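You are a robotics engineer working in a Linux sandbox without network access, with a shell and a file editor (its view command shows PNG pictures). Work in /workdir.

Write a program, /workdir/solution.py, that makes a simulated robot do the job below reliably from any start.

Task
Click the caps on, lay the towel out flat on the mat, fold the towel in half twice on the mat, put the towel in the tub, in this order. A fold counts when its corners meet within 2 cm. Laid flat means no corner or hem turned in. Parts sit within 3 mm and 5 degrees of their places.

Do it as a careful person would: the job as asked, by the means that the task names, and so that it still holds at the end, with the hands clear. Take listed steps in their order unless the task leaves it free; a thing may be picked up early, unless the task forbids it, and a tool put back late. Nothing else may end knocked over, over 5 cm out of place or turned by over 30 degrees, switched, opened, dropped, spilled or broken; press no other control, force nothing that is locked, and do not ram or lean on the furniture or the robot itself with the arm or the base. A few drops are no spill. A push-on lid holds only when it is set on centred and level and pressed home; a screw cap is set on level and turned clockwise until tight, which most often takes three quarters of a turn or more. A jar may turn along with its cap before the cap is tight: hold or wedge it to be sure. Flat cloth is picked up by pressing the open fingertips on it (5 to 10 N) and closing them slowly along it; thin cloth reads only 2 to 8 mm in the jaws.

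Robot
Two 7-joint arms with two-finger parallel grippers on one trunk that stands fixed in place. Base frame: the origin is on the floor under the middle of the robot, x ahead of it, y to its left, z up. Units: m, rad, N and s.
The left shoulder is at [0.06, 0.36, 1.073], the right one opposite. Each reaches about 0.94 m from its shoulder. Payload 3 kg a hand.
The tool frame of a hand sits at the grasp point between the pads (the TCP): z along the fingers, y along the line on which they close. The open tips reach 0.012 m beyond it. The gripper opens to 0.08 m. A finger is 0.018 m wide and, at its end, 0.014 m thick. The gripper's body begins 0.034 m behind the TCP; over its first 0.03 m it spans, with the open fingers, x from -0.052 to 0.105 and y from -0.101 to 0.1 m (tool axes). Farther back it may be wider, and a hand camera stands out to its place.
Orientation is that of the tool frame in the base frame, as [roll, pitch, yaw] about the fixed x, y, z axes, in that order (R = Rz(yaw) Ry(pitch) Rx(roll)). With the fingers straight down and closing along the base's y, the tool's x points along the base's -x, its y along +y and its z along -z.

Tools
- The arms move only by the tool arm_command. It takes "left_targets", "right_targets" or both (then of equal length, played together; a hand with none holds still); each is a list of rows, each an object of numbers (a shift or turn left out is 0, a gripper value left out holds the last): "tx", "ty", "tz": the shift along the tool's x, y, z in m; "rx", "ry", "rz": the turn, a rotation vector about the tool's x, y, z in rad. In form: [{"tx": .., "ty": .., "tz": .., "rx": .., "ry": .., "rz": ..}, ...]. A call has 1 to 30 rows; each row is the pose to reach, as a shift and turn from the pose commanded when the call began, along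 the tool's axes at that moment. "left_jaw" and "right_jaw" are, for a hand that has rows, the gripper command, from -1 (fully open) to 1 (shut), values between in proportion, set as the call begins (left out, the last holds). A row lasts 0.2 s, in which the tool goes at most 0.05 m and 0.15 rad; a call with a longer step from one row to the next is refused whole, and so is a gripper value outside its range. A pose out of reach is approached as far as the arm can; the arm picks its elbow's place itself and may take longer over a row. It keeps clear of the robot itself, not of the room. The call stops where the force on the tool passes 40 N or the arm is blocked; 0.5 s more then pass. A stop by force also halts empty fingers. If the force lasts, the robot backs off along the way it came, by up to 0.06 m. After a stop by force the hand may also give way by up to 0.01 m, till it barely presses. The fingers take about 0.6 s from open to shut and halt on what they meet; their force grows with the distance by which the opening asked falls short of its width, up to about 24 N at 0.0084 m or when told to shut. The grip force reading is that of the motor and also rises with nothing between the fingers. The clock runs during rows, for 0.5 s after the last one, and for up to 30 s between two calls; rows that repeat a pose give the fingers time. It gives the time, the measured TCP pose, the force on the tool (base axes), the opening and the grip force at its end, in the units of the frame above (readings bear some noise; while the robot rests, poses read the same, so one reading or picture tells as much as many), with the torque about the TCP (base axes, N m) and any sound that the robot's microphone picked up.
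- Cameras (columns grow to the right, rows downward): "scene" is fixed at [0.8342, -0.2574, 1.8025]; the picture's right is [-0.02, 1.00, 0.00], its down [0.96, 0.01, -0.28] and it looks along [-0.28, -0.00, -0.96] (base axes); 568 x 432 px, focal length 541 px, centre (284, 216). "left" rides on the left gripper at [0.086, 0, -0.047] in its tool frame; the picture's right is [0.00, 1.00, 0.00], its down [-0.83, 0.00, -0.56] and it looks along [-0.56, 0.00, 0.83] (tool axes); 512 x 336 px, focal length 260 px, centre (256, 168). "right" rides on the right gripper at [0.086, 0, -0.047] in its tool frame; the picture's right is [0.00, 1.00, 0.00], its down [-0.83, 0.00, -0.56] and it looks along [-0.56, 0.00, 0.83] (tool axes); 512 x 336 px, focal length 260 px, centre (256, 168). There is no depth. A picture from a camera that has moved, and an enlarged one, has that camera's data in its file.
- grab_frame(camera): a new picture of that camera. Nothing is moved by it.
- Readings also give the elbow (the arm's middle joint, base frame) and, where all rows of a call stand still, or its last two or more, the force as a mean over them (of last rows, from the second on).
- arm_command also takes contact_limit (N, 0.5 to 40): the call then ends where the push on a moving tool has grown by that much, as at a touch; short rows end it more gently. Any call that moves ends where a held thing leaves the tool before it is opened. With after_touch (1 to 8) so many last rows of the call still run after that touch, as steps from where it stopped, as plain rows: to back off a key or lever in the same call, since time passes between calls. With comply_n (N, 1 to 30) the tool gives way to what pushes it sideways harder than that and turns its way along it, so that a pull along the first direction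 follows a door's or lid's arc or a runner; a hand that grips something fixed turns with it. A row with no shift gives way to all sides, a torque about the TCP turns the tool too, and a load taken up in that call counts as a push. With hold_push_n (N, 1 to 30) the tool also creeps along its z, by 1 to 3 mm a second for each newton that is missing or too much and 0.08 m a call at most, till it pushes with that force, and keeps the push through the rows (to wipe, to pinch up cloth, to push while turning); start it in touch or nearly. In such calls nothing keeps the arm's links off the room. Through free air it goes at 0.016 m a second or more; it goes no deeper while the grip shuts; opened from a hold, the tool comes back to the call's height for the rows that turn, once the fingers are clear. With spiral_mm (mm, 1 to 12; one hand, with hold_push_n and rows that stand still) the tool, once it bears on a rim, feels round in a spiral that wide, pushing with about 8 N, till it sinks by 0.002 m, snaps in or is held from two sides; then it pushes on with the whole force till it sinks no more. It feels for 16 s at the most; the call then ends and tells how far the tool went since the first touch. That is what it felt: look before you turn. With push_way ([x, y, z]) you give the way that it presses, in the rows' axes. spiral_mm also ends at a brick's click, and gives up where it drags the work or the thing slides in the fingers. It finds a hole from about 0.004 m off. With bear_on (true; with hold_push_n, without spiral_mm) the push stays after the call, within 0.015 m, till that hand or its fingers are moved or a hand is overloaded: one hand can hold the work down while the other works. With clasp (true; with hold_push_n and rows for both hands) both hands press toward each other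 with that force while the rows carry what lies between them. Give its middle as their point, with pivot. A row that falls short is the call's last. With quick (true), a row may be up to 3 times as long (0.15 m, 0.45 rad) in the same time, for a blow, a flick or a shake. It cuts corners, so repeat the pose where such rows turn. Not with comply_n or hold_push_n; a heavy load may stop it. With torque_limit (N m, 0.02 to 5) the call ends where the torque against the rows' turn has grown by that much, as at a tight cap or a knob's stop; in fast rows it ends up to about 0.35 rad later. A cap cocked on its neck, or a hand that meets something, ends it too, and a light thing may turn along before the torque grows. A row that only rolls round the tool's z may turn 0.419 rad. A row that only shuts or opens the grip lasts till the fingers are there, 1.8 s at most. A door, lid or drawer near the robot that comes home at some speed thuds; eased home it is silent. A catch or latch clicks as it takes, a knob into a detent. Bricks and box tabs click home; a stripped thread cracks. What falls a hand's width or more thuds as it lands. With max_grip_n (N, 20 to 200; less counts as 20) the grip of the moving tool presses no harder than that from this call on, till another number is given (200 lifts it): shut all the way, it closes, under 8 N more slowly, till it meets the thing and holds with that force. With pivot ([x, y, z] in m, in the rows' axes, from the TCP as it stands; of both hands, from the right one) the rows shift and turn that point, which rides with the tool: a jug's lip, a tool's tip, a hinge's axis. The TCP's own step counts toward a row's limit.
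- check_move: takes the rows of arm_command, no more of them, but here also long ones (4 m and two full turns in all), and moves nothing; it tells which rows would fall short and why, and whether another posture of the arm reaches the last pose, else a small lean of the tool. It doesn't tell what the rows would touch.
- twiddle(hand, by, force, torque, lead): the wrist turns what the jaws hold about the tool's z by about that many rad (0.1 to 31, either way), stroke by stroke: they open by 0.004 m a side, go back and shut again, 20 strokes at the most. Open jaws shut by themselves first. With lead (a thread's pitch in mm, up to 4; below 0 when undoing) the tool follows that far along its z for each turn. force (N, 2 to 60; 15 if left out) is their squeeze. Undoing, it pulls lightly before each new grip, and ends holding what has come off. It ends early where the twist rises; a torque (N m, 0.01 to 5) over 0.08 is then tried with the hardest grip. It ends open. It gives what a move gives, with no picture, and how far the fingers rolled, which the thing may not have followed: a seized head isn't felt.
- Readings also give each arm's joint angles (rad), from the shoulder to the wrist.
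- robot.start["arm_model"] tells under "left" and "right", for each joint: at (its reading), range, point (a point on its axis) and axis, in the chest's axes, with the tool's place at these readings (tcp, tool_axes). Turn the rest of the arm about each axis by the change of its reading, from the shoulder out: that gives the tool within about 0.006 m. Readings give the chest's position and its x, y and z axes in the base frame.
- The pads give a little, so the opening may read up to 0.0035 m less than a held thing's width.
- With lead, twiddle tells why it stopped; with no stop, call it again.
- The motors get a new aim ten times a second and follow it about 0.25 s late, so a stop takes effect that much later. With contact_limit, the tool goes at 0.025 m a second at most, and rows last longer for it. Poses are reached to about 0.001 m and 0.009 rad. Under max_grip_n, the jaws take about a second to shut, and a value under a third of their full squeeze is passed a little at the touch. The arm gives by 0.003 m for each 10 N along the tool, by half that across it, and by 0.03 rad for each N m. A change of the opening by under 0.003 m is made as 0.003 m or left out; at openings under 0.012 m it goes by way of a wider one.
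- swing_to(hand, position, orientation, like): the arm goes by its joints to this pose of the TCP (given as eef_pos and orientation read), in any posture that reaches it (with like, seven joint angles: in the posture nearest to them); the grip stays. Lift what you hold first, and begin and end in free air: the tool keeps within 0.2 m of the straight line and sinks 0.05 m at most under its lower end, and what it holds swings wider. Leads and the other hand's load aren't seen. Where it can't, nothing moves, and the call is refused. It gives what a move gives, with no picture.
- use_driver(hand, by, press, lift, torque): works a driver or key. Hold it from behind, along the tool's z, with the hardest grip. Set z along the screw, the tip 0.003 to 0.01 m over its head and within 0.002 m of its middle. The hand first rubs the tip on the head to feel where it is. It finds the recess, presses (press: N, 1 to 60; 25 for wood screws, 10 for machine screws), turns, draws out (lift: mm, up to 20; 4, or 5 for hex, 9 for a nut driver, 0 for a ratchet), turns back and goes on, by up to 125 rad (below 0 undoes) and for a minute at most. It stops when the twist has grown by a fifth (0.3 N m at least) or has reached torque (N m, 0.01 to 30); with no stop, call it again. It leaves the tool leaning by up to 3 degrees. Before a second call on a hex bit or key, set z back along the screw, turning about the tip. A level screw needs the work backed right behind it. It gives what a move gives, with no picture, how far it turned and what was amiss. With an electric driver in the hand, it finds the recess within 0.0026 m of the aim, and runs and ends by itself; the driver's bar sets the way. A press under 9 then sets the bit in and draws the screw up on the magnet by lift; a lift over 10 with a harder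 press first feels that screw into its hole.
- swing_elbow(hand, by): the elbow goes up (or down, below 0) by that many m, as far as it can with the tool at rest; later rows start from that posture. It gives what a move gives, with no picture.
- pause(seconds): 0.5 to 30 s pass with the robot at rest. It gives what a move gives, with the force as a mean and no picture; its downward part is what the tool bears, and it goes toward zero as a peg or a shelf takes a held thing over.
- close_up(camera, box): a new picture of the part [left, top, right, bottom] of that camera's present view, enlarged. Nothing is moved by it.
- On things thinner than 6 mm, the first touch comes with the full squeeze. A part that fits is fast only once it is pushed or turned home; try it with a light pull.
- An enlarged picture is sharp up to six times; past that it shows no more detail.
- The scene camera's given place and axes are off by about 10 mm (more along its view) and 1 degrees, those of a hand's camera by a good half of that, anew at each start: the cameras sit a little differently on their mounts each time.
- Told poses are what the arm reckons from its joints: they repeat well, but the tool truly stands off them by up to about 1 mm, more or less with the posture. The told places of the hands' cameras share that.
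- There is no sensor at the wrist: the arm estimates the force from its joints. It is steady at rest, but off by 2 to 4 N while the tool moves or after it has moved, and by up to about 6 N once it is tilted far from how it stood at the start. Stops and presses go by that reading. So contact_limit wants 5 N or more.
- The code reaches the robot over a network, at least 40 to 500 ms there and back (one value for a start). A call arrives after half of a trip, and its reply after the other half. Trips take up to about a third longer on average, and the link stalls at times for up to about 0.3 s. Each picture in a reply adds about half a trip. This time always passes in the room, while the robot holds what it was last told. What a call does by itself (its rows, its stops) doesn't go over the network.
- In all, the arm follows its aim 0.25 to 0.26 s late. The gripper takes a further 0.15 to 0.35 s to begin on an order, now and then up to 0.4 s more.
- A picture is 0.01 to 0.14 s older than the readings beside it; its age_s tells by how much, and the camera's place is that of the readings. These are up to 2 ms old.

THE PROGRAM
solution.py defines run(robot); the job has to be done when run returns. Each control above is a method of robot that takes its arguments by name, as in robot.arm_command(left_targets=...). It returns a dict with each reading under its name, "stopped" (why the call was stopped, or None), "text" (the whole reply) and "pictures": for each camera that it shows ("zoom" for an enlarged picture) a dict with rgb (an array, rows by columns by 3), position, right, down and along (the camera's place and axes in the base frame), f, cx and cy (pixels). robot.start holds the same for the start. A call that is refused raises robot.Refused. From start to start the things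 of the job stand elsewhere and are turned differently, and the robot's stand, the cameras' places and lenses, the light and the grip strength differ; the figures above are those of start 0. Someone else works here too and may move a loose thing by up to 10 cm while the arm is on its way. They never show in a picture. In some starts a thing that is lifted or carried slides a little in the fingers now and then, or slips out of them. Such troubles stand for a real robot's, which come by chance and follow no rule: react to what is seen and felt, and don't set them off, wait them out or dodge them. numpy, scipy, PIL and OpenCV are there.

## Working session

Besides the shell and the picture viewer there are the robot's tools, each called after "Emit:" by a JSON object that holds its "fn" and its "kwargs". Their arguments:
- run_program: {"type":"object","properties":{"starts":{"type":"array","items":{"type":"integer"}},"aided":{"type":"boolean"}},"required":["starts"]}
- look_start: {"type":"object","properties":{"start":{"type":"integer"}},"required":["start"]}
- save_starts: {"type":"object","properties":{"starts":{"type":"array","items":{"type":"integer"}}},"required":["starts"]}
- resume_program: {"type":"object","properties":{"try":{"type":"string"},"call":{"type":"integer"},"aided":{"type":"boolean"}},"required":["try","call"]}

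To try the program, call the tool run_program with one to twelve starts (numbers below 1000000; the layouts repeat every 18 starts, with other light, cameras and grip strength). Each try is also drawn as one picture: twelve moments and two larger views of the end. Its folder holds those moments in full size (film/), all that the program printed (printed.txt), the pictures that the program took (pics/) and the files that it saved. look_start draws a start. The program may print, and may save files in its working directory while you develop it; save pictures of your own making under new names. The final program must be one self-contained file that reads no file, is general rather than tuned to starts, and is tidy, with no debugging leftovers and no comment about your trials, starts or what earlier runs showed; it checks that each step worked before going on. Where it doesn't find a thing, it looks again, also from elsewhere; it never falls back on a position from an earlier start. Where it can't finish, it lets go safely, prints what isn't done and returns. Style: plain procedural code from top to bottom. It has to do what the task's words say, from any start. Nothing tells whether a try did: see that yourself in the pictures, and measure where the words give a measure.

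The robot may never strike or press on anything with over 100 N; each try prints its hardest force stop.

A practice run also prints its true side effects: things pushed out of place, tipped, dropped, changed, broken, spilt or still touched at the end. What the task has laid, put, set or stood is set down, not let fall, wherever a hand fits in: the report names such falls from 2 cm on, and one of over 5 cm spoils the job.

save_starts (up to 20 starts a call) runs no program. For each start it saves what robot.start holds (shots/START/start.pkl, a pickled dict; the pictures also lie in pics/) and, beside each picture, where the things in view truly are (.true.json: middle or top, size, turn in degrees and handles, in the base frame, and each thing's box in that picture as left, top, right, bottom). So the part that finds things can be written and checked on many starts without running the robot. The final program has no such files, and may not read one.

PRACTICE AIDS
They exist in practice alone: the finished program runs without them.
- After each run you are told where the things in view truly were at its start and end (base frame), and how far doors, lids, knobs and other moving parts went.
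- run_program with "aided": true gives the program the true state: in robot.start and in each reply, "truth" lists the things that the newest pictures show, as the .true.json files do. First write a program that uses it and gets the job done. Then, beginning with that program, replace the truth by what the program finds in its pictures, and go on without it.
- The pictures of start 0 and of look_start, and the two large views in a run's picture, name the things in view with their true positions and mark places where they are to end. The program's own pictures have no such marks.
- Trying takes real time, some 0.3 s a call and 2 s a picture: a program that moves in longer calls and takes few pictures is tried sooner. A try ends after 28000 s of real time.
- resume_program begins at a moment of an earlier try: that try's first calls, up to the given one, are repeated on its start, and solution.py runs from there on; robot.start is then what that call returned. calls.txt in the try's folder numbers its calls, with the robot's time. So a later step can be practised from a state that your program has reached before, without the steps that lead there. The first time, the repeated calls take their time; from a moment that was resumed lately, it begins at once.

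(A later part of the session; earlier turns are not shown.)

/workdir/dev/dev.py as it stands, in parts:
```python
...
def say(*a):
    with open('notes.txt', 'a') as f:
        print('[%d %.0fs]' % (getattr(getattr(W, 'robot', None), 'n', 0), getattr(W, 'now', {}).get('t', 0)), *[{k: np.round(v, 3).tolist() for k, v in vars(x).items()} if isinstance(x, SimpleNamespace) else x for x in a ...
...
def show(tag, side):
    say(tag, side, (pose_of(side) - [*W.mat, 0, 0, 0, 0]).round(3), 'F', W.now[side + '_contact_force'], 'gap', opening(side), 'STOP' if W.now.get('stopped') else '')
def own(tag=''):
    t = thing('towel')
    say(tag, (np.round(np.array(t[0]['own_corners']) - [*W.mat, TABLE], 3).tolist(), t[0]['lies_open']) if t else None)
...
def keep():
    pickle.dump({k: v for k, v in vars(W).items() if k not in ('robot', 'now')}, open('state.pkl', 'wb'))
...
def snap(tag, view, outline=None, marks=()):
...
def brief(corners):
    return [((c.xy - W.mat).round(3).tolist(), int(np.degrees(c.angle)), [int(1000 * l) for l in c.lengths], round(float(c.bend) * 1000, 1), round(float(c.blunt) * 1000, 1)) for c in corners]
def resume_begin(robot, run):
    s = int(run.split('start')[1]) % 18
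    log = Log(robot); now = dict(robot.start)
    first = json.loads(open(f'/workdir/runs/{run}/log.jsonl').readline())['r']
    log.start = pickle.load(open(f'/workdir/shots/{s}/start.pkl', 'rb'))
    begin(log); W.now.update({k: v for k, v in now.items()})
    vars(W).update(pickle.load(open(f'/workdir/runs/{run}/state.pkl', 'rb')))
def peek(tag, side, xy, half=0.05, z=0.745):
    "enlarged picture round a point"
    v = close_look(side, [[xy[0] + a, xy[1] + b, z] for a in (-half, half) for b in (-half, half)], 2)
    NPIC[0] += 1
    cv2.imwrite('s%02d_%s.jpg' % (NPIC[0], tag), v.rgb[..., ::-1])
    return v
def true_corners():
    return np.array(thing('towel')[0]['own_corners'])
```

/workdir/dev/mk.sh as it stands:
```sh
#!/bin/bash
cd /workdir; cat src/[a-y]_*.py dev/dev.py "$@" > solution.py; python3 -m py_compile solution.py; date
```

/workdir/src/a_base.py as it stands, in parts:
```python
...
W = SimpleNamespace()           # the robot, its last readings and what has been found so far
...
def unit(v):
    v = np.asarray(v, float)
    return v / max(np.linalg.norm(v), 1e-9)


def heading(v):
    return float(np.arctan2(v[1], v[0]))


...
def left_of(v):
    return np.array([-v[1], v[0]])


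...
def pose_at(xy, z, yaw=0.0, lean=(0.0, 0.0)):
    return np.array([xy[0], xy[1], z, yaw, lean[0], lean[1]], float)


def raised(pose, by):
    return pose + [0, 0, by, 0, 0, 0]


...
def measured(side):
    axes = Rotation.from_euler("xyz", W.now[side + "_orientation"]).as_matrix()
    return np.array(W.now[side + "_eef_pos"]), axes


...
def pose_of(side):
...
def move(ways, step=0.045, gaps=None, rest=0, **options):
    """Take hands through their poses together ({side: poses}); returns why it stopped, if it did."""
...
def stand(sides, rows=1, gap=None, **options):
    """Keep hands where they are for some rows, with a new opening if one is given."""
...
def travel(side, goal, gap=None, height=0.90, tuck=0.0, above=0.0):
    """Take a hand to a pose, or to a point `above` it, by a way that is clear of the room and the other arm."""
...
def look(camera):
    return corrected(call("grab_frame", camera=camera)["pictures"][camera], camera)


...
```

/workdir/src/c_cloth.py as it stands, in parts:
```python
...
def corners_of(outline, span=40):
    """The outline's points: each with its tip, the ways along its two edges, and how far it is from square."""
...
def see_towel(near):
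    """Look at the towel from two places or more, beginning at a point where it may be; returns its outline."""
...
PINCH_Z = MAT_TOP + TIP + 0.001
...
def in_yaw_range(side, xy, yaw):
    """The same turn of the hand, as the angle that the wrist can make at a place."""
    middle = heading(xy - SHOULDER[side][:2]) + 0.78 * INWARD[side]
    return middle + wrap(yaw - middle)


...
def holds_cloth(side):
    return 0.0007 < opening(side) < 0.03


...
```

View /workdir/pics/m.png

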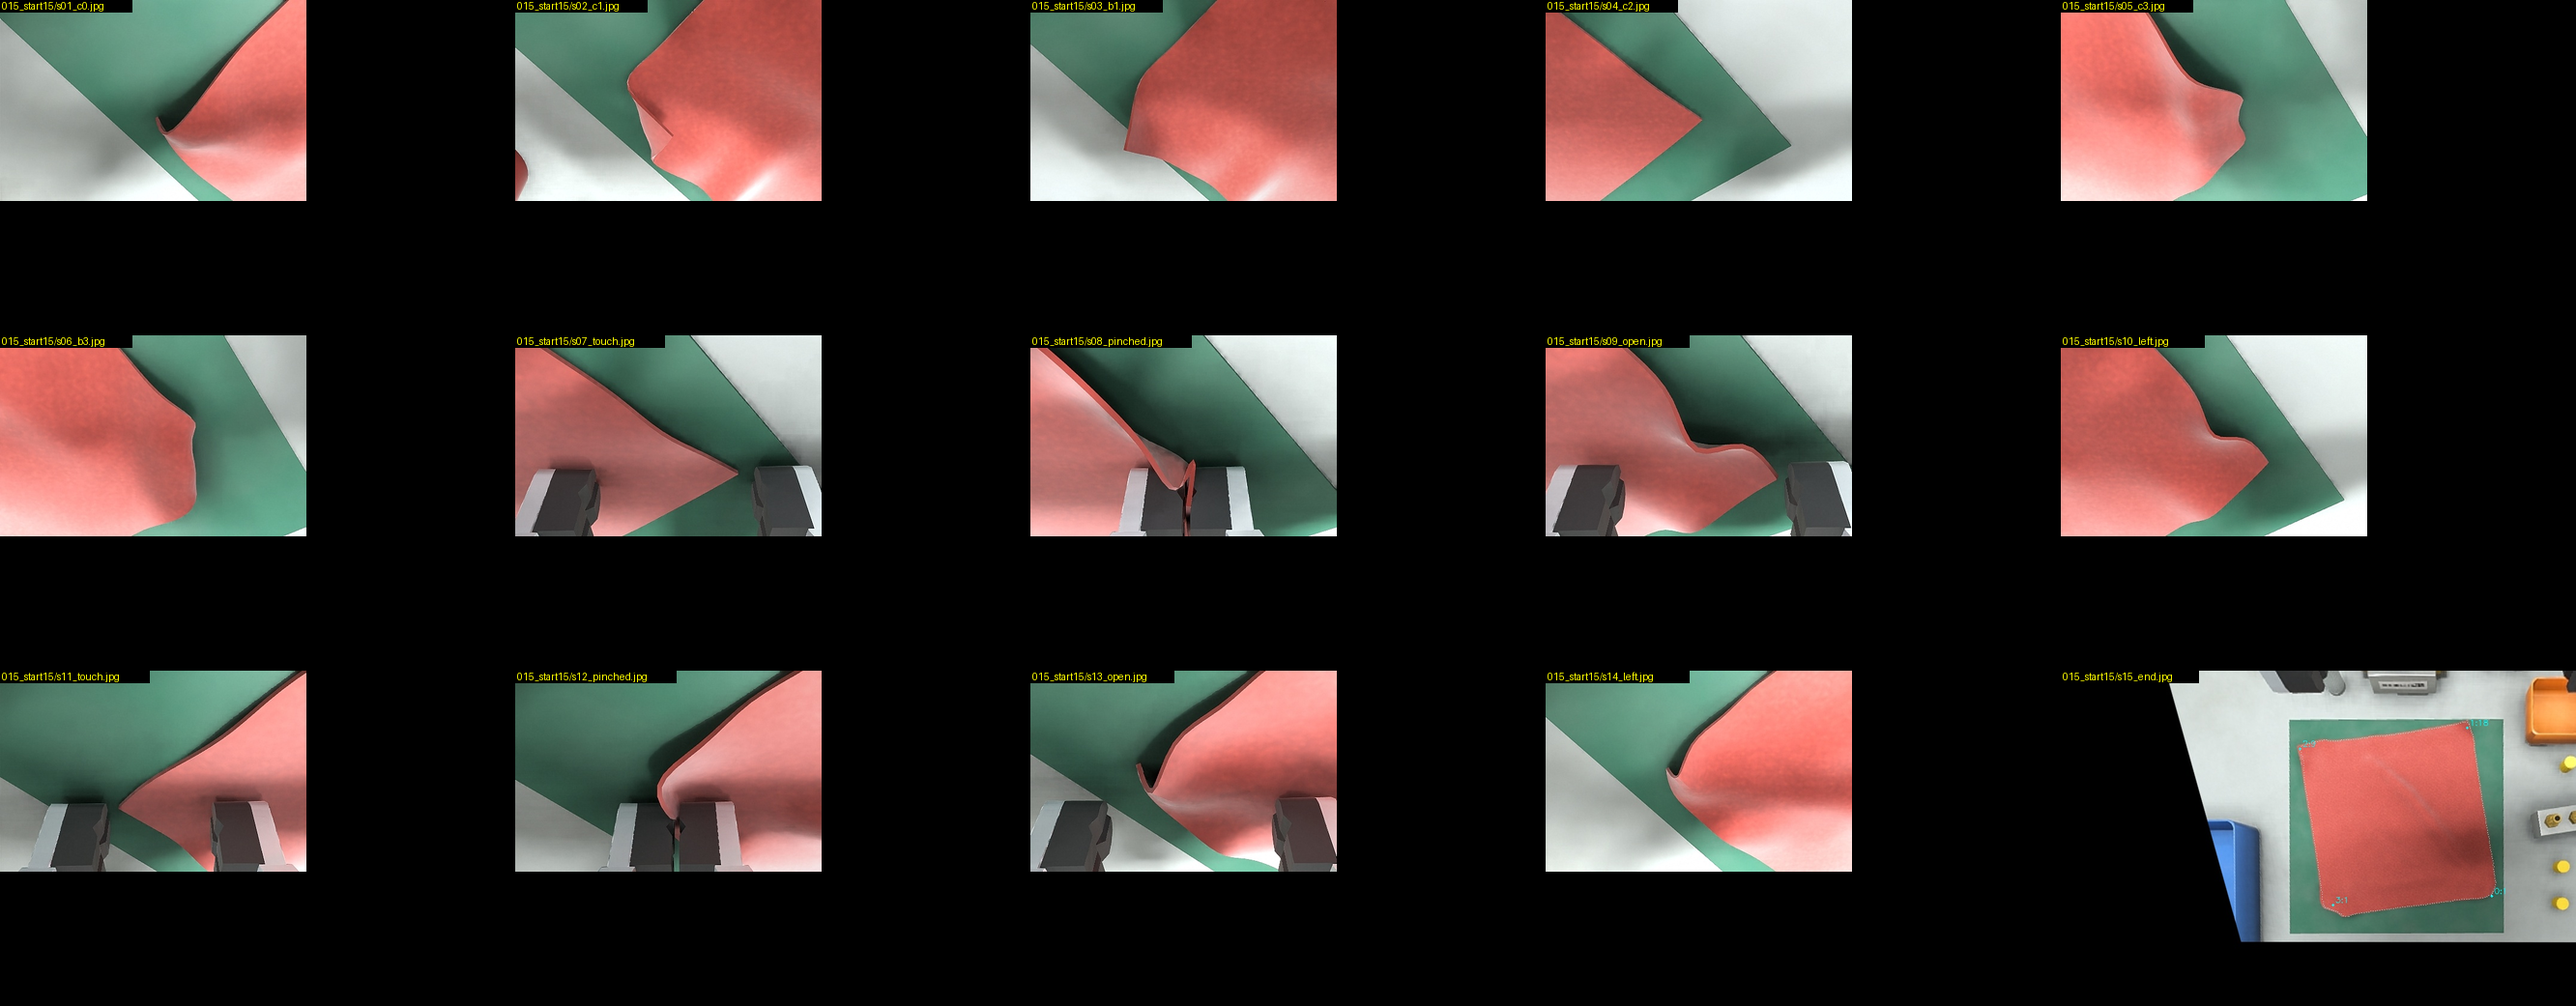

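```bash
cd /workdir && cat > dev/y2.py <<'EOF'
def test(tag, xy, yaw, gap, spread=True, lift=0.05):
    yaw = in_yaw_range('right', xy, yaw)
    pose = pose_at(xy, PINCH_Z, yaw)
    travel('right', raised(pose, 0.02), gap, 0.80)
    move({'right': raised(pose, -0.01)}, step=0.004, contact_limit=5)
    stand(['right'], 3, hold_push_n=7); stand(['right'], 3, 0.0, hold_push_n=7, max_grip_n=20); show(tag, 'right')
    move({'right': raised(pose, lift)}, step=0.03); peek(tag + '_up', 'right', xy, 0.045, 0.775); show('up', 'right')
    move({'right': raised(pose, 0.004)}, step=0.03)
    if spread:
        stand(['right'], 4, hold_push_n=6); stand(['right'], 5, gap + 0.005, hold_push_n=6)
    else: stand(['right'], 2, gap)
    move({'right': raised(pose, 0.045)}, step=0.03); peek(tag + '_after', 'right', xy, 0.04); own()
def iron(tag, xy, yaw):
    pose = pose_at(xy, PINCH_Z, in_yaw_range('right', xy, yaw))
    travel('right', raised(pose, 0.03), 0.0, 0.80)
    move({'right': raised(pose, -0.01)}, step=0.004, contact_limit=5)
    stand(['right'], 10, hold_push_n=15)
    move({'right': raised(pose, 0.045)}, step=0.03); peek(tag, 'right', xy, 0.04); own()
def run(robot):
    resume_begin(robot, '014_start15')
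    look('right'); C = true_corners()[:, :2]; mid = C.mean(0); own()
    C = np.array([[0.435, -0.521], [0.712, -0.48], [0.682, -0.196], [0.398, -0.24]])
    def on(a, b, s, d):
        e = unit(C[b] - C[a]); n = left_of(e) * np.sign(left_of(e) @ (mid - C[a]))
        return C[a] + s * e + d * n, heading(n)
    test('h40', *on(2, 3, 0.2, 0.010), 0.04)
    test('h20', *on(2, 3, 0.12, 0.010), 0.02)
    test('h30free', *on(0, 3, 0.15, 0.010), 0.03, False)
    xy, yaw = on(0, 1, 0.13, 0.028); test('across', xy, yaw - np.pi / 2, 0.03)
    C2 = true_corners()[:, :2]; inward = unit(mid - C2[2]); test('diag', C2[2] + 0.035 * inward, heading(inward) + np.pi / 2, 0.03)
    C2 = true_corners()[:, :2]; inward = unit(mid - C2[0]); iron('iron0', C2[0] + 0.008 * inward, heading(inward) - np.pi / 2)
    outline = see_towel(W.mat); snap('end', W.view, outline); say(brief(corners_of(outline))); own()
    keep()
EOF
dev/mk.sh dev/y2.py; cat > dev/mont.py <<'EOF'
import sys, glob
from PIL import Image, ImageDraw
def mont(files,out,cols=3,scale=1.0):
    ims=[Image.open(f).convert('RGB') for f in files]
    if scale > 10:   # fit every picture into a cell this wide
        w=int(scale); h=int(scale*0.655); ims=[i.resize((int(i.width*min(w/i.width,h/i.height)),int(i.height*min(w/i.width,h/i.height))),Image.LANCZOS) for i in ims]
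    else:
        w=int(max(i.width for i in ims)*scale); h=int(max(i.height for i in ims)*scale); ims=[i.resize((int(i.width*scale),int(i.height*scale)),Image.LANCZOS) for i in ims]
    rows=(len(ims)+cols-1)//cols
    M=Image.new('RGB',(w*cols,h*rows))
    for k,(i,f) in enumerate(zip(ims,files)):
        d=ImageDraw.Draw(i); t='/'.join(f.split('/')[-3:]).replace('pics/','').replace('runs/','').replace('_start','/').replace('.jpg','')
        d.rectangle([0,0,6*len(t)+4,12],fill=(0,0,0)); d.text((2,0),t,fill=(255,255,0))
        M.paste(i,(w*(k%cols),h*(k//cols)))
    M.save(out)
if __name__=='__main__':
    cols=int(sys.argv[1]); scale=float(sys.argv[2])
    mont(sys.argv[3:],'/workdir/pics/m.png',cols,scale)
EOF
```

```text
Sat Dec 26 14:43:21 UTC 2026
```

Emit:
{"fn": "resume_program", "kwargs": {"try": "014_start15", "call": 92, "aided": true}}

```text
start 15: the program ran to its end; ended at 289 s after 73 calls; force stops 5, the hardest at 41 N; side effects: none; picture: runs/016_start15/film.png
truly, at the start (base frame, m): glue manifold middle [0.549, -0.657, 0.763], turned 98.0 degrees; yellow port cap middle [0.64, -0.639, 0.749], turned -30.0 degrees; yellow port cap middle [0.411, -0.626, 0.749], turned -138.0 degrees; yellow port cap middle [0.359, -0.708, 0.749], turned -63.0 degrees; yellow port cap middle [0.471, -0.627, 0.749], turned 5.0 degrees; towel middle [0.711, -0.031, 0.755], its own corners [[0.69, -0.037, 0.741], [0.692, -0.111, 0.743], [0.672, -0.082, 0.761], [0.751, 0.063, 0.741]], 28% lying open; mat top [0.54, -0.355, 0.741], turned -90.0 degrees; tub top [0.44, -0.03, 0.744], turned -90.0 degrees; rubber stamp middle [0.49, 0.255, 0.918], turned -90.0 degrees; tub middle [0.44, -0.03, 0.765], turned -90.0 degrees; test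 record slip middle [0.375, 0.24, 0.881], its own corners [[0.325, 0.274, 0.88], [0.325, 0.206, 0.881], [0.425, 0.206, 0.88], [0.425, 0.274, 0.88]], 100% lying open; stem guide block middle [0.59, 0.335, 0.895], turned -96.0 degrees; scrap tray middle [0.72, -0.625, 0.755], turned -90.0 degrees; filter bell middle [0.785, -0.495, 0.777], turned -90.0 degrees; burnt screen middle [0.79, -0.195, 0.765], turned -90.0 degrees; screen retainer middle [0.82, -0.135, 0.745], turned -90.0 degrees
truly, at the end (base frame, m): glue manifold middle [0.549, -0.657, 0.763], turned 98.0 degrees; yellow port cap middle [0.64, -0.639, 0.749], turned -30.0 degrees; yellow port cap middle [0.411, -0.626, 0.749], turned -138.0 degrees; yellow port cap middle [0.359, -0.708, 0.749], turned -63.0 degrees; yellow port cap middle [0.471, -0.627, 0.749], turned 5.0 degrees; towel middle [0.555, -0.362, 0.743], its own corners [[0.435, -0.524, 0.742], [0.694, -0.462, 0.753], [0.68, -0.193, 0.742], [0.41, -0.255, 0.742]], 97% lying open; mat top [0.54, -0.355, 0.741], turned -90.0 degrees; tub top [0.439, -0.029, 0.744], turned -90.0 degrees; rubber stamp middle [0.49, 0.255, 0.918], turned -90.0 degrees; test record slip middle [0.375, 0.24, 0.881], its own corners [[0.325, 0.274, 0.88], [0.325, 0.206, 0.881], [0.425, 0.206, 0.88], [0.425, 0.274, 0.88]], 100% lying open; test record slip middle [0.379, 0.312, 0.881], its own corners [[0.329, 0.346, 0.88], [0.329, 0.278, 0.88], [0.429, 0.278, 0.88], [0.429, 0.346, 0.88]], 100% lying open; ink pad middle [0.485, 0.355, 0.886], turned -88.0 degrees; test record slip middle [0.375, 0.384, 0.881], its own corners [[0.325, 0.418, 0.88], [0.325, 0.35, 0.88], [0.425, 0.35, 0.88], [0.425, 0.418, 0.88]], 100% lying open; bronze bush middle [0.59, 0.335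, 0.912], slid to 0.0 (shut 0.0, open 0.01); stem guide block middle [0.59, 0.335, 0.895], turned -96.0 degrees; bronze bush middle [0.595, 0.42, 0.912], slid to 0.0 (shut 0.0, open 0.01)
truly, parts that move: bronze bush slides from 0 (shut) to 10 (open) mm: 0 at the start, 0 to 0 on the way, 0 at the end
```

```bash
cd /workdir; cut -c1-220 runs/016_start15/notes.txt; python3 dev/mont.py 4 380 runs/016_start15/s*.jpg
```

```text
[1 177s]  ([[-0.105, -0.164, 0.002], [0.154, -0.108, 0.013], [0.142, 0.158, 0.002], [-0.134, 0.098, 0.002]], 0.97)
[6 186s] ODD stopped in row 1 (right hand): the force on the tool passed its limit at 40 N (the reading []
[6 188s] h40 right [-0.055  0.118  0.756 -1.423 -0.001  0.004] F [-2.4, 0.2, -0.3] gap 0.0 STOP
[8 190s] up right [-0.055  0.118  0.803 -1.423 -0.001  0.004] F [-0.5, -0.7, -0.9] gap 0.0 
[11 193s] ODD stopped in row 5 (right hand): the force on the tool passed its limit at 40 N (the reading []
[13 196s]  ([[-0.105, -0.164, 0.002], [0.154, -0.108, 0.013], [0.14, 0.159, 0.002], [-0.129, 0.1, 0.002]], 0.97)
[18 205s] h20 right [ 0.024  0.13   0.754 -1.414  0.003  0.004] F [-4.1, -2.2, 9.7] gap 0.0 
[20 206s] up right [ 0.025  0.129  0.8   -1.416  0.003  0.004] F [1.5, -2.2, -1.7] gap 0.0 
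[25 213s]  ([[-0.105, -0.164, 0.002], [0.154, -0.108, 0.013], [0.137, 0.159, 0.002], [-0.129, 0.1, 0.002]], 0.97)
[29 220s] ODD stopped in row 3 (right hand): the force on the tool passed its limit at 40 N (the reading []
[30 222s] ODD stopped in row 1 (right hand): the force on the tool passed its limit at 40 N (the reading []
[30 224s] h30free right [-0.115 -0.015  0.756  0.131 -0.005 -0.   ] F [0.0, -0.1, 1.0] gap 0.0 STOP
[32 225s] up right [-0.115 -0.017  0.803  0.131  0.    -0.002] F [-0.7, 0.2, -0.8] gap 0.0 
[36 229s]  ([[-0.105, -0.164, 0.002], [0.154, -0.108, 0.013], [0.137, 0.159, 0.002], [-0.13, 0.099, 0.002]], 0.97)
[41 242s] across right [ 0.019 -0.12   0.754  0.149  0.009 -0.   ] F [2.4, -2.0, 6.9] gap 0.0003 
[43 243s] up right [ 0.018 -0.119  0.8    0.148 -0.006  0.005] F [0.5, -1.7, -1.2] gap 0.0 
[48 250s]  ([[-0.105, -0.164, 0.002], [0.154, -0.108, 0.013], [0.137, 0.159, 0.002], [-0.13, 0.099, 0.002]], 0.97)
[53 260s] diag right [ 0.117  0.132  0.755 -0.648  0.008  0.01 ] F [1.8, 0.0, 7.6] gap 0.0 
[55 262s] up right [ 0.115  0.13   0.799 -0.648 -0.011 -0.003] F [0.1, 0.0, -0.6] gap 0.0 
[60 268s]  ([[-0.105, -0.164, 0.002], [0.154, -0.108, 0.013], [0.14, 0.161, 0.002], [-0.13, 0.099, 0.002]], 0.97)
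[64 276s] ODD stopped in row 4 (right hand): the force on the tool passed its limit at 41 N (the reading []
[66 280s]  ([[-0.105, -0.17, 0.002], [0.154, -0.108, 0.013], [0.14, 0.161, 0.002], [-0.13, 0.099, 0.002]], 0.97)
[71 285s] POSTURE [-0.13 -0.03  0.    2.11 -0.04  1.35 -0.12] [-0.03 -0.03 -0.1   2.11 -0.04  1.36 -0.11]
[73 288s] [([0.138, 0.159], 89, [287, 276], 0.9, 1.3), ([-0.104, -0.166], 92, [265, 283], 1.5, 1.7), ([0.153, -0.133], 125, [55, 260], 1.5, 2.6), ([0.176, -0.097], 133, [109, 47], 1.7, 5.0), ([-0.128, 0.115], 128, [42, 2
[73 288s]  ([[-0.105, -0.17, 0.002], [0.154, -0.108, 0.013], [0.14, 0.161, 0.002], [-0.13, 0.099, 0.002]], 0.97)
```

View /workdir/pics/m.png

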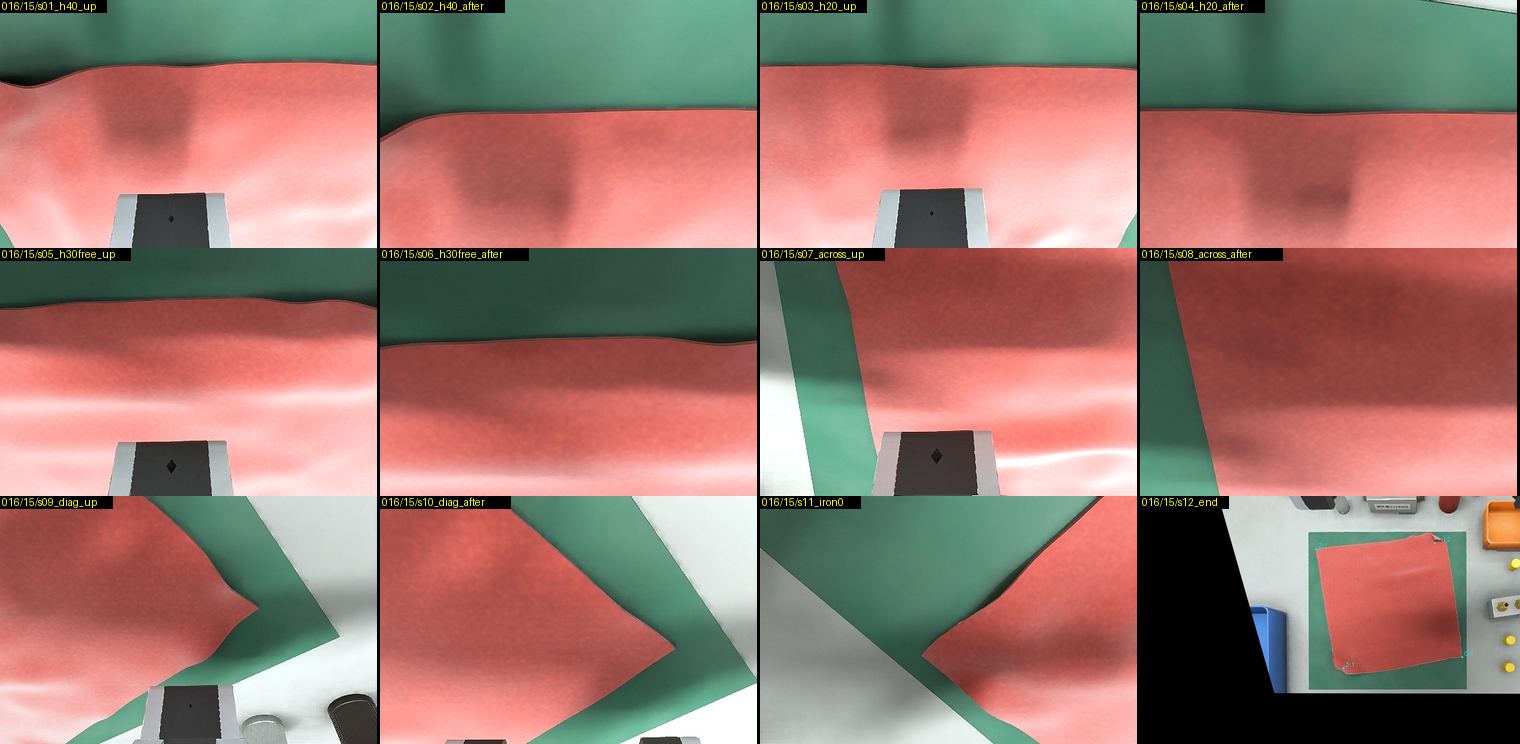

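```bash
cd /workdir && cat >> dev/dev.py <<'EOF'
def variant():
    for k in range(20):
        try: os.mkdir(f'/workdir/dev/lock{k}'); return k
        except FileExistsError: pass
EOF
sed -i 's#^cd /workdir; cat#cd /workdir; rm -rf dev/lock*; cat#' dev/mk.sh
cat > dev/y2.py <<'EOF'
def touch(pose, n=7):
    move({'right': raised(pose, -0.01)}, step=0.003, contact_limit=5)
    z = pose_of('right')[2]; f = W.now['right_contact_force'][2]
    move({'right': raised(pose_of('right'), -0.0003 * n)}, rest=1); say('touch', z, f, pose_of('right')[2], W.now['right_contact_force'])
def test(tag, xy, yaw, gap, spread=True, lift=0.05, n=8, slow=False):
    yaw = in_yaw_range('right', xy, yaw)
    pose = pose_at(xy, PINCH_Z, yaw)
    travel('right', raised(pose, 0.015), gap, 0.80)
    touch(pose, n)
    if slow:
        for g in np.arange(gap - 0.008, 0.012, -0.008): stand(['right'], 1, g, max_grip_n=20)
        peek(tag + '_half', 'right', xy, 0.04)
    stand(['right'], 3, 0.0, max_grip_n=20); show(tag, 'right')
    if not holds_cloth('right'):
        move({'right': raised(pose, 0.03)}); return
    move({'right': raised(pose, lift)}, step=0.03); peek(tag + '_up', 'right', xy, 0.045, 0.775); own('up')
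    move({'right': raised(pose, 0.008)}, step=0.03)
    if spread:
        touch(pose, 4); stand(['right'], 3, gap)
    else: stand(['right'], 2, gap)
    move({'right': raised(pose, 0.045)}, step=0.03); peek(tag + '_after', 'right', xy, 0.05); own()
def stroke(tag, points, yaw, n, at):
    pose = pose_at(points[0], PINCH_Z, in_yaw_range('right', points[0], yaw))
    travel('right', raised(pose, 0.025), 0.0, 0.80)
    if n: touch(pose, n); z = pose_of('right')[2] - 0.0003 * n
    else: z = PINCH_Z + 0.002; move({'right': raised(pose, 0.002)}, step=0.01)
    if len(points) > 1:
        here = measured('right'); 
        move({'right': [pose_at(p, pose_of('right')[2], pose[3]) for p in points[1:]]}, step=0.008); show('slid', 'right')
    move({'right': raised(pose_of('right'), 0.045)}, step=0.03); peek(tag, 'right', at, 0.04); own(tag)
def run(robot):
    v = variant()
    resume_begin(robot, '014_start15')
    look('right'); C = true_corners()[:, :2]; mid = C.mean(0); own()
    C = np.array([[0.435, -0.521], [0.712, -0.48], [0.682, -0.196], [0.398, -0.24]])
    def on(a, b, s, d):
        e = unit(C[b] - C[a]); n = left_of(e) * np.sign(left_of(e) @ (mid - C[a]))
        return C[a] + s * e + d * n, heading(n)
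    def corner(k):
        c = true_corners()[k, :2]; return c, unit(mid - c)
    if v == 0:
        c, i = corner(2); test('wide', c + 0.052 * i, heading(i) + np.pi / 2, 0.08)
        test('h80', *on(0, 3, 0.14, 0.010), 0.08, n=10)
        test('h80slow', *on(2, 3, 0.15, 0.010), 0.08, n=8, slow=True)
        xy, yaw = on(0, 1, 0.13, 0.02); test('across', xy, yaw - np.pi / 2, 0.05)
        test('mid', mid, 0, 0.08, n=10)
        c, i = corner(2); test('wideoff', c + 0.03 * i, heading(i) + np.pi / 2, 0.07)
    else:
        c, i = corner(3); stroke('in3', [c - 0.012 * i, c + 0.02 * i], heading(i) - np.pi / 2, 6, c)
        stroke('out3', [c + 0.03 * i, c - 0.01 * i], heading(i) - np.pi / 2, 3, c)
        c, i = corner(1); stroke('brush1', [c + 0.025 * i, c - 0.03 * i], heading(i) + np.pi, 0, c)
        stroke('iron1', [c - 0.02 * i], heading(i) + np.pi, 12, c)
        c, i = corner(2); test('s25', c + 0.005 * i, heading(i) + np.pi / 2, 0.04)
        c, i = corner(2); test('s32', c + 0.012 * i, heading(i) + np.pi / 2, 0.04)
    outline = see_towel(W.mat); snap('end', W.view, outline); own()
    keep()
EOF
dev/mk.sh dev/y2.py
```

```text
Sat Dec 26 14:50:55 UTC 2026
```

Emit:
{"fn": "resume_program", "kwargs": {"try": "014_start15", "call": 92, "aided": true}}

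```text
start 15: the program ran to its end; ended at 316 s after 89 calls; force stops 1, the hardest at 40 N; side effects: none; picture: runs/017_start15/film.png
truly, at the start (base frame, m): glue manifold middle [0.549, -0.657, 0.763], turned 98.0 degrees; yellow port cap middle [0.64, -0.639, 0.749], turned -30.0 degrees; yellow port cap middle [0.411, -0.626, 0.749], turned -138.0 degrees; yellow port cap middle [0.359, -0.708, 0.749], turned -63.0 degrees; yellow port cap middle [0.471, -0.627, 0.749], turned 5.0 degrees; towel middle [0.711, -0.031, 0.755], its own corners [[0.69, -0.037, 0.741], [0.692, -0.111, 0.743], [0.672, -0.082, 0.761], [0.751, 0.063, 0.741]], 28% lying open; mat top [0.54, -0.355, 0.741], turned -90.0 degrees; tub top [0.44, -0.03, 0.744], turned -90.0 degrees; rubber stamp middle [0.49, 0.255, 0.918], turned -90.0 degrees; tub middle [0.44, -0.03, 0.765], turned -90.0 degrees; test record slip middle [0.375, 0.24, 0.881], its own corners [[0.325, 0.274, 0.88], [0.325, 0.206, 0.881], [0.425, 0.206, 0.88], [0.425, 0.274, 0.88]], 100% lying open; stem guide block middle [0.59, 0.335, 0.895], turned -96.0 degrees; scrap tray middle [0.72, -0.625, 0.755], turned -90.0 degrees; filter bell middle [0.785, -0.495, 0.777], turned -90.0 degrees; burnt screen middle [0.79, -0.195, 0.765], turned -90.0 degrees; screen retainer middle [0.82, -0.135, 0.745], turned -90.0 degrees
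truly, at the end (base frame, m): glue manifold middle [0.549, -0.657, 0.763], turned 98.0 degrees; yellow port cap middle [0.64, -0.639, 0.749], turned -30.0 degrees; yellow port cap middle [0.411, -0.626, 0.749], turned -138.0 degrees; yellow port cap middle [0.359, -0.708, 0.749], turned -63.0 degrees; yellow port cap middle [0.471, -0.627, 0.749], turned 5.0 degrees; towel middle [0.547, -0.37, 0.748], its own corners [[0.434, -0.506, 0.742], [0.65, -0.467, 0.753], [0.64, -0.249, 0.742], [0.408, -0.261, 0.742]], 69% lying open; mat top [0.54, -0.355, 0.741], turned -90.0 degrees; tub top [0.439, -0.029, 0.744], turned -90.0 degrees; rubber stamp middle [0.49, 0.255, 0.918], turned -90.0 degrees; test record slip middle [0.375, 0.24, 0.881], its own corners [[0.325, 0.274, 0.88], [0.325, 0.206, 0.881], [0.425, 0.206, 0.88], [0.425, 0.274, 0.88]], 100% lying open; test record slip middle [0.379, 0.312, 0.881], its own corners [[0.329, 0.346, 0.88], [0.329, 0.278, 0.88], [0.429, 0.278, 0.88], [0.429, 0.346, 0.88]], 100% lying open; ink pad middle [0.485, 0.355, 0.886], turned -88.0 degrees; test record slip middle [0.375, 0.384, 0.881], its own corners [[0.325, 0.418, 0.88], [0.325, 0.35, 0.88], [0.425, 0.35, 0.88], [0.425, 0.418, 0.88]], 100% lying open; bronze bush middle [0.59, 0.335, 0.912], slid to 0.0 (shut 0.0, open 0.01); stem guide block middle [0.59, 0.335, 0.895], turned -96.0 degrees; bronze bush middle [0.595, 0.42, 0.912], slid to 0.0 (shut 0.0, open 0.01)
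truly, parts that move: bronze bush slides from 0 (shut) to 10 (open) mm: 0 at the start, 0 to 0 on the way, 0 at the end
```

Emit:
{"fn": "resume_program", "kwargs": {"try": "014_start15", "call": 92, "aided": true}}

```text
start 15: the program ran to its end; ended at 263 s after 55 calls; force stops 1, the hardest at 40 N; side effects: none; picture: runs/018_start15/film.png
truly, at the start (base frame, m): glue manifold middle [0.549, -0.657, 0.763], turned 98.0 degrees; yellow port cap middle [0.64, -0.639, 0.749], turned -30.0 degrees; yellow port cap middle [0.411, -0.626, 0.749], turned -138.0 degrees; yellow port cap middle [0.359, -0.708, 0.749], turned -63.0 degrees; yellow port cap middle [0.471, -0.627, 0.749], turned 5.0 degrees; towel middle [0.711, -0.031, 0.755], its own corners [[0.69, -0.037, 0.741], [0.692, -0.111, 0.743], [0.672, -0.082, 0.761], [0.751, 0.063, 0.741]], 28% lying open; mat top [0.54, -0.355, 0.741], turned -90.0 degrees; tub top [0.44, -0.03, 0.744], turned -90.0 degrees; rubber stamp middle [0.49, 0.255, 0.918], turned -90.0 degrees; tub middle [0.44, -0.03, 0.765], turned -90.0 degrees; test record slip middle [0.375, 0.24, 0.881], its own corners [[0.325, 0.274, 0.88], [0.325, 0.206, 0.881], [0.425, 0.206, 0.88], [0.425, 0.274, 0.88]], 100% lying open; stem guide block middle [0.59, 0.335, 0.895], turned -96.0 degrees; scrap tray middle [0.72, -0.625, 0.755], turned -90.0 degrees; filter bell middle [0.785, -0.495, 0.777], turned -90.0 degrees; burnt screen middle [0.79, -0.195, 0.765], turned -90.0 degrees; screen retainer middle [0.82, -0.135, 0.745], turned -90.0 degrees
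truly, at the end (base frame, m): glue manifold middle [0.549, -0.657, 0.763], turned 98.0 degrees; yellow port cap middle [0.64, -0.639, 0.749], turned -30.0 degrees; yellow port cap middle [0.411, -0.626, 0.749], turned -138.0 degrees; yellow port cap middle [0.359, -0.708, 0.749], turned -63.0 degrees; yellow port cap middle [0.471, -0.627, 0.749], turned 5.0 degrees; towel middle [0.551, -0.33, 0.743], its own corners [[0.434, -0.499, 0.742], [0.714, -0.438, 0.758], [0.665, -0.17, 0.741], [0.388, -0.214, 0.742]], 96% lying open; mat top [0.54, -0.355, 0.741], turned -90.0 degrees; tub top [0.439, -0.029, 0.744], turned -90.0 degrees; rubber stamp middle [0.49, 0.255, 0.918], turned -90.0 degrees; test record slip middle [0.375, 0.24, 0.881], its own corners [[0.325, 0.274, 0.88], [0.325, 0.206, 0.881], [0.425, 0.206, 0.88], [0.425, 0.274, 0.88]], 100% lying open; test record slip middle [0.379, 0.312, 0.881], its own corners [[0.329, 0.346, 0.88], [0.329, 0.278, 0.88], [0.429, 0.278, 0.88], [0.429, 0.346, 0.88]], 100% lying open; ink pad middle [0.485, 0.355, 0.886], turned -88.0 degrees; test record slip middle [0.375, 0.384, 0.881], its own corners [[0.325, 0.418, 0.88], [0.325, 0.35, 0.88], [0.425, 0.35, 0.88], [0.425, 0.418, 0.88]], 100% lying open; bronze bush middle [0.59, 0.335, 0.912], slid to 0.0 (shut 0.0, open 0.01); stem guide block middle [0.59, 0.335, 0.895], turned -96.0 degrees; bronze bush middle [0.595, 0.42, 0.912], slid to 0.0 (shut 0.0, open 0.01)
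truly, parts that move: bronze bush slides from 0 (shut) to 10 (open) mm: 0 at the start, 0 to 0 on the way, 0 at the end
```

```bash
cd /workdir; ls -d dev/lock*; cut -c1-170 runs/01[78]_start15/notes.txt | sed 's/  */ /g'; python3 dev/mont.py 4 380 runs/01[78]_start15/s*.jpg
```

```text
dev/lock0
dev/lock1
[1 177s] ([[-0.105, -0.164, 0.002], [0.154, -0.108, 0.013], [0.142, 0.158, 0.002], [-0.134, 0.098, 0.002]], 0.97)
[5 184s] touch 0.7548 1.3 0.7545 [-2.2, -0.2, 7.3]
[6 188s] wide right [ 0.11 0.118 0.754 -0.664 0.002 0.003] F [0.9, 1.9, 2.7] gap 0.0 
[12 197s] ODD stopped in row 2 (right hand): the force on the tool passed its limit at 40 N (the reading []
[12 198s] touch 0.755 0.7 0.7563 [0.2, -0.8, -1.0]
[13 203s] h80 right [-0.112 -0.026 0.755 0.133 0. -0.002] F [0.2, -1.7, 2.4] gap 0.0024 
[15 204s] up ([[-0.133, -0.128, 0.002], [0.136, -0.112, 0.013], [0.132, 0.145, 0.002], [-0.135, 0.095, 0.002]], 0.87)
[18 208s] touch 0.7658 3.3 0.7657 [-0.4, -1.0, 5.4]
[21 212s] ([[-0.133, -0.127, 0.002], [0.136, -0.112, 0.013], [0.132, 0.145, 0.002], [-0.135, 0.095, 0.002]], 0.87)
[25 220s] touch 0.7609 0.9 0.7586 [0.0, 0.3, -1.3]
[35 234s] h80slow right [-0.005 0.125 0.759 -1.423 0.004 -0.002] F [0.0, 0.4, -1.4] gap 0.0008 
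[37 235s] up ([[-0.133, -0.127, 0.002], [0.136, -0.112, 0.013], [0.132, 0.145, 0.002], [-0.135, 0.095, 0.002]], 0.87)
[40 240s] touch 0.7549 1.3 0.7547 [0.4, -4.3, 6.7]
[43 243s] ([[-0.133, -0.127, 0.002], [0.136, -0.112, 0.013], [0.132, 0.146, 0.002], [-0.135, 0.095, 0.002]], 0.87)
[47 252s] touch 0.7543 -1.1 0.754 [0.8, -1.3, 5.9]
[48 256s] across right [ 0.021 -0.127 0.754 0.145 0.001 0.004] F [-5.3, 4.1, 11.4] gap 0.0027 
[50 257s] up ([[-0.118, -0.161, 0.002], [0.113, -0.124, 0.018], [0.132, 0.142, 0.002], [-0.135, 0.095, 0.002]], 0.87)
[53 262s] touch 0.7551 -0.5 0.7548 [-1.0, -0.7, 1.7]
[56 265s] ([[-0.118, -0.161, 0.002], [0.11, -0.119, 0.013], [0.132, 0.142, 0.002], [-0.135, 0.095, 0.002]], 0.88)
[60 273s] touch 0.7547 -0.8 0.7544 [-0.4, -1.6, 6.4]
[61 278s] mid right [ 0.015 -0.003 0.754 0.002 0.005 -0. ] F [0.3, -0.7, 5.5] gap 0.0024 
[63 279s] up ([[-0.106, -0.152, 0.002], [0.11, -0.113, 0.013], [0.108, 0.115, 0.002], [-0.132, 0.093, 0.002]], 0.7)
[66 283s] touch 0.7632 2.6 0.7628 [0.9, -2.5, 2.4]
[69 287s] ([[-0.106, -0.152, 0.002], [0.11, -0.113, 0.013], [0.108, 0.115, 0.002], [-0.132, 0.093, 0.002]], 0.69)
[73 295s] touch 0.7543 0.3 0.754 [-1.2, -1.9, 5.2]
[74 299s] wideoff right [ 0.089 0.091 0.754 -0.664 0.002 0.001] F [-2.9, -2.9, 6.3] gap 0.0027 
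[76 300s] up ([[-0.106, -0.152, 0.002], [0.11, -0.113, 0.013], [0.089, 0.094, 0.05], [-0.132, 0.093, 0.002]], 0.7)
[79 305s] touch 0.7544 0.5 0.7543 [-1.0, -2.1, 1.4]
[82 308s] ([[-0.106, -0.152, 0.002], [0.11, -0.113, 0.013], [0.1, 0.105, 0.002], [-0.132, 0.093, 0.002]], 0.69)
[87 313s] POSTURE [-0.17 -0.05 0. 2.14 -0.05 1.35 -0.15] [-0.01 -0.05 -0.16 2.14 -0.06 1.35 -0.14]
[89 316s] ([[-0.106, -0.152, 0.002], [0.11, -0.113, 0.013], [0.1, 0.105, 0.002], [-0.132, 0.093, 0.002]], 0.69)
[1 177s] ([[-0.105, -0.164, 0.002], [0.154, -0.108, 0.013], [0.142, 0.158, 0.002], [-0.134, 0.098, 0.002]], 0.97)
[5 189s] touch 0.7554 -0.7 0.7551 [-1.0, -2.6, 4.5]
[6 189s] ODD stopped in row 4 (right hand): the force on the tool passed its limit at 40 N (the reading []
[6 190s] slid right [-0.127 0.094 0.755 4.112 -0.005 0.003] F [1.5, -0.2, -0.2] gap 0.0 STOP
[8 191s] in3 ([[-0.105, -0.164, 0.002], [0.154, -0.108, 0.013], [0.142, 0.158, 0.002], [-0.144, 0.102, 0.002]], 0.97)
[12 198s] touch 0.7548 -0.8 0.7547 [0.3, -0.2, 1.2]
[13 200s] slid right [-0.142 0.103 0.755 4.111 -0.001 0.001] F [2.6, -2.2, 1.9] gap 0.0 
[15 201s] out3 ([[-0.112, -0.16, 0.002], [0.138, -0.098, 0.013], [0.118, 0.174, 0.002], [-0.172, 0.124, 0.002]], 0.99)
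[19 212s] slid right [ 0.161 -0.116 0.756 -0.655 -0.002 0.004] F [0.3, 0.3, 0.6] gap 0.0 
[21 213s] brush1 ([[-0.112, -0.16, 0.002], [0.161, -0.112, 0.019], [0.118, 0.174, 0.002], [-0.172, 0.124, 0.002]], 0.99)
[25 220s] touch 0.7549 -0.1 0.7545 [-1.3, 0.4, 6.5]
[27 221s] iron1 ([[-0.112, -0.16, 0.002], [0.16, -0.112, 0.017], [0.118, 0.174, 0.002], [-0.172, 0.124, 0.002]], 0.99)
[32 230s] touch 0.7549 0.1 0.7546 [-1.0, -0.9, 3.2]
[33 233s] s25 right [ 0.115 0.17 0.754 -0.525 0.001 -0.005] F [-3.5, -2.4, 6.2] gap 0.0 
[39 241s] touch 0.7546 -0.4 0.7544 [-1.6, -2.8, 2.5]
[40 244s] s32 right [ 0.114 0.167 0.754 -0.531 0.001 -0.002] F [-2.5, -3.9, 6.5] gap 0.0019 
[42 246s] up ([[-0.106, -0.145, 0.002], [0.174, -0.084, 0.018], [0.112, 0.17, 0.049], [-0.152, 0.14, 0.002]], 0.96)
[45 250s] touch 0.7547 2.8 0.7546 [-0.9, -2.1, 5.2]
[48 253s] ([[-0.106, -0.145, 0.002], [0.174, -0.084, 0.018], [0.125, 0.184, 0.001], [-0.152, 0.14, 0.002]], 0.96)
[53 258s] POSTURE [-0.09 -0.04 0. 2.12 -0.03 1.35 -0.08] [ 0.04 -0.04 -0.12 2.12 -0.03 1.35 -0.07]
[55 262s] ([[-0.106, -0.145, 0.002], [0.174, -0.084, 0.018], [0.125, 0.184, 0.001], [-0.152, 0.14, 0.002]], 0.96)
```

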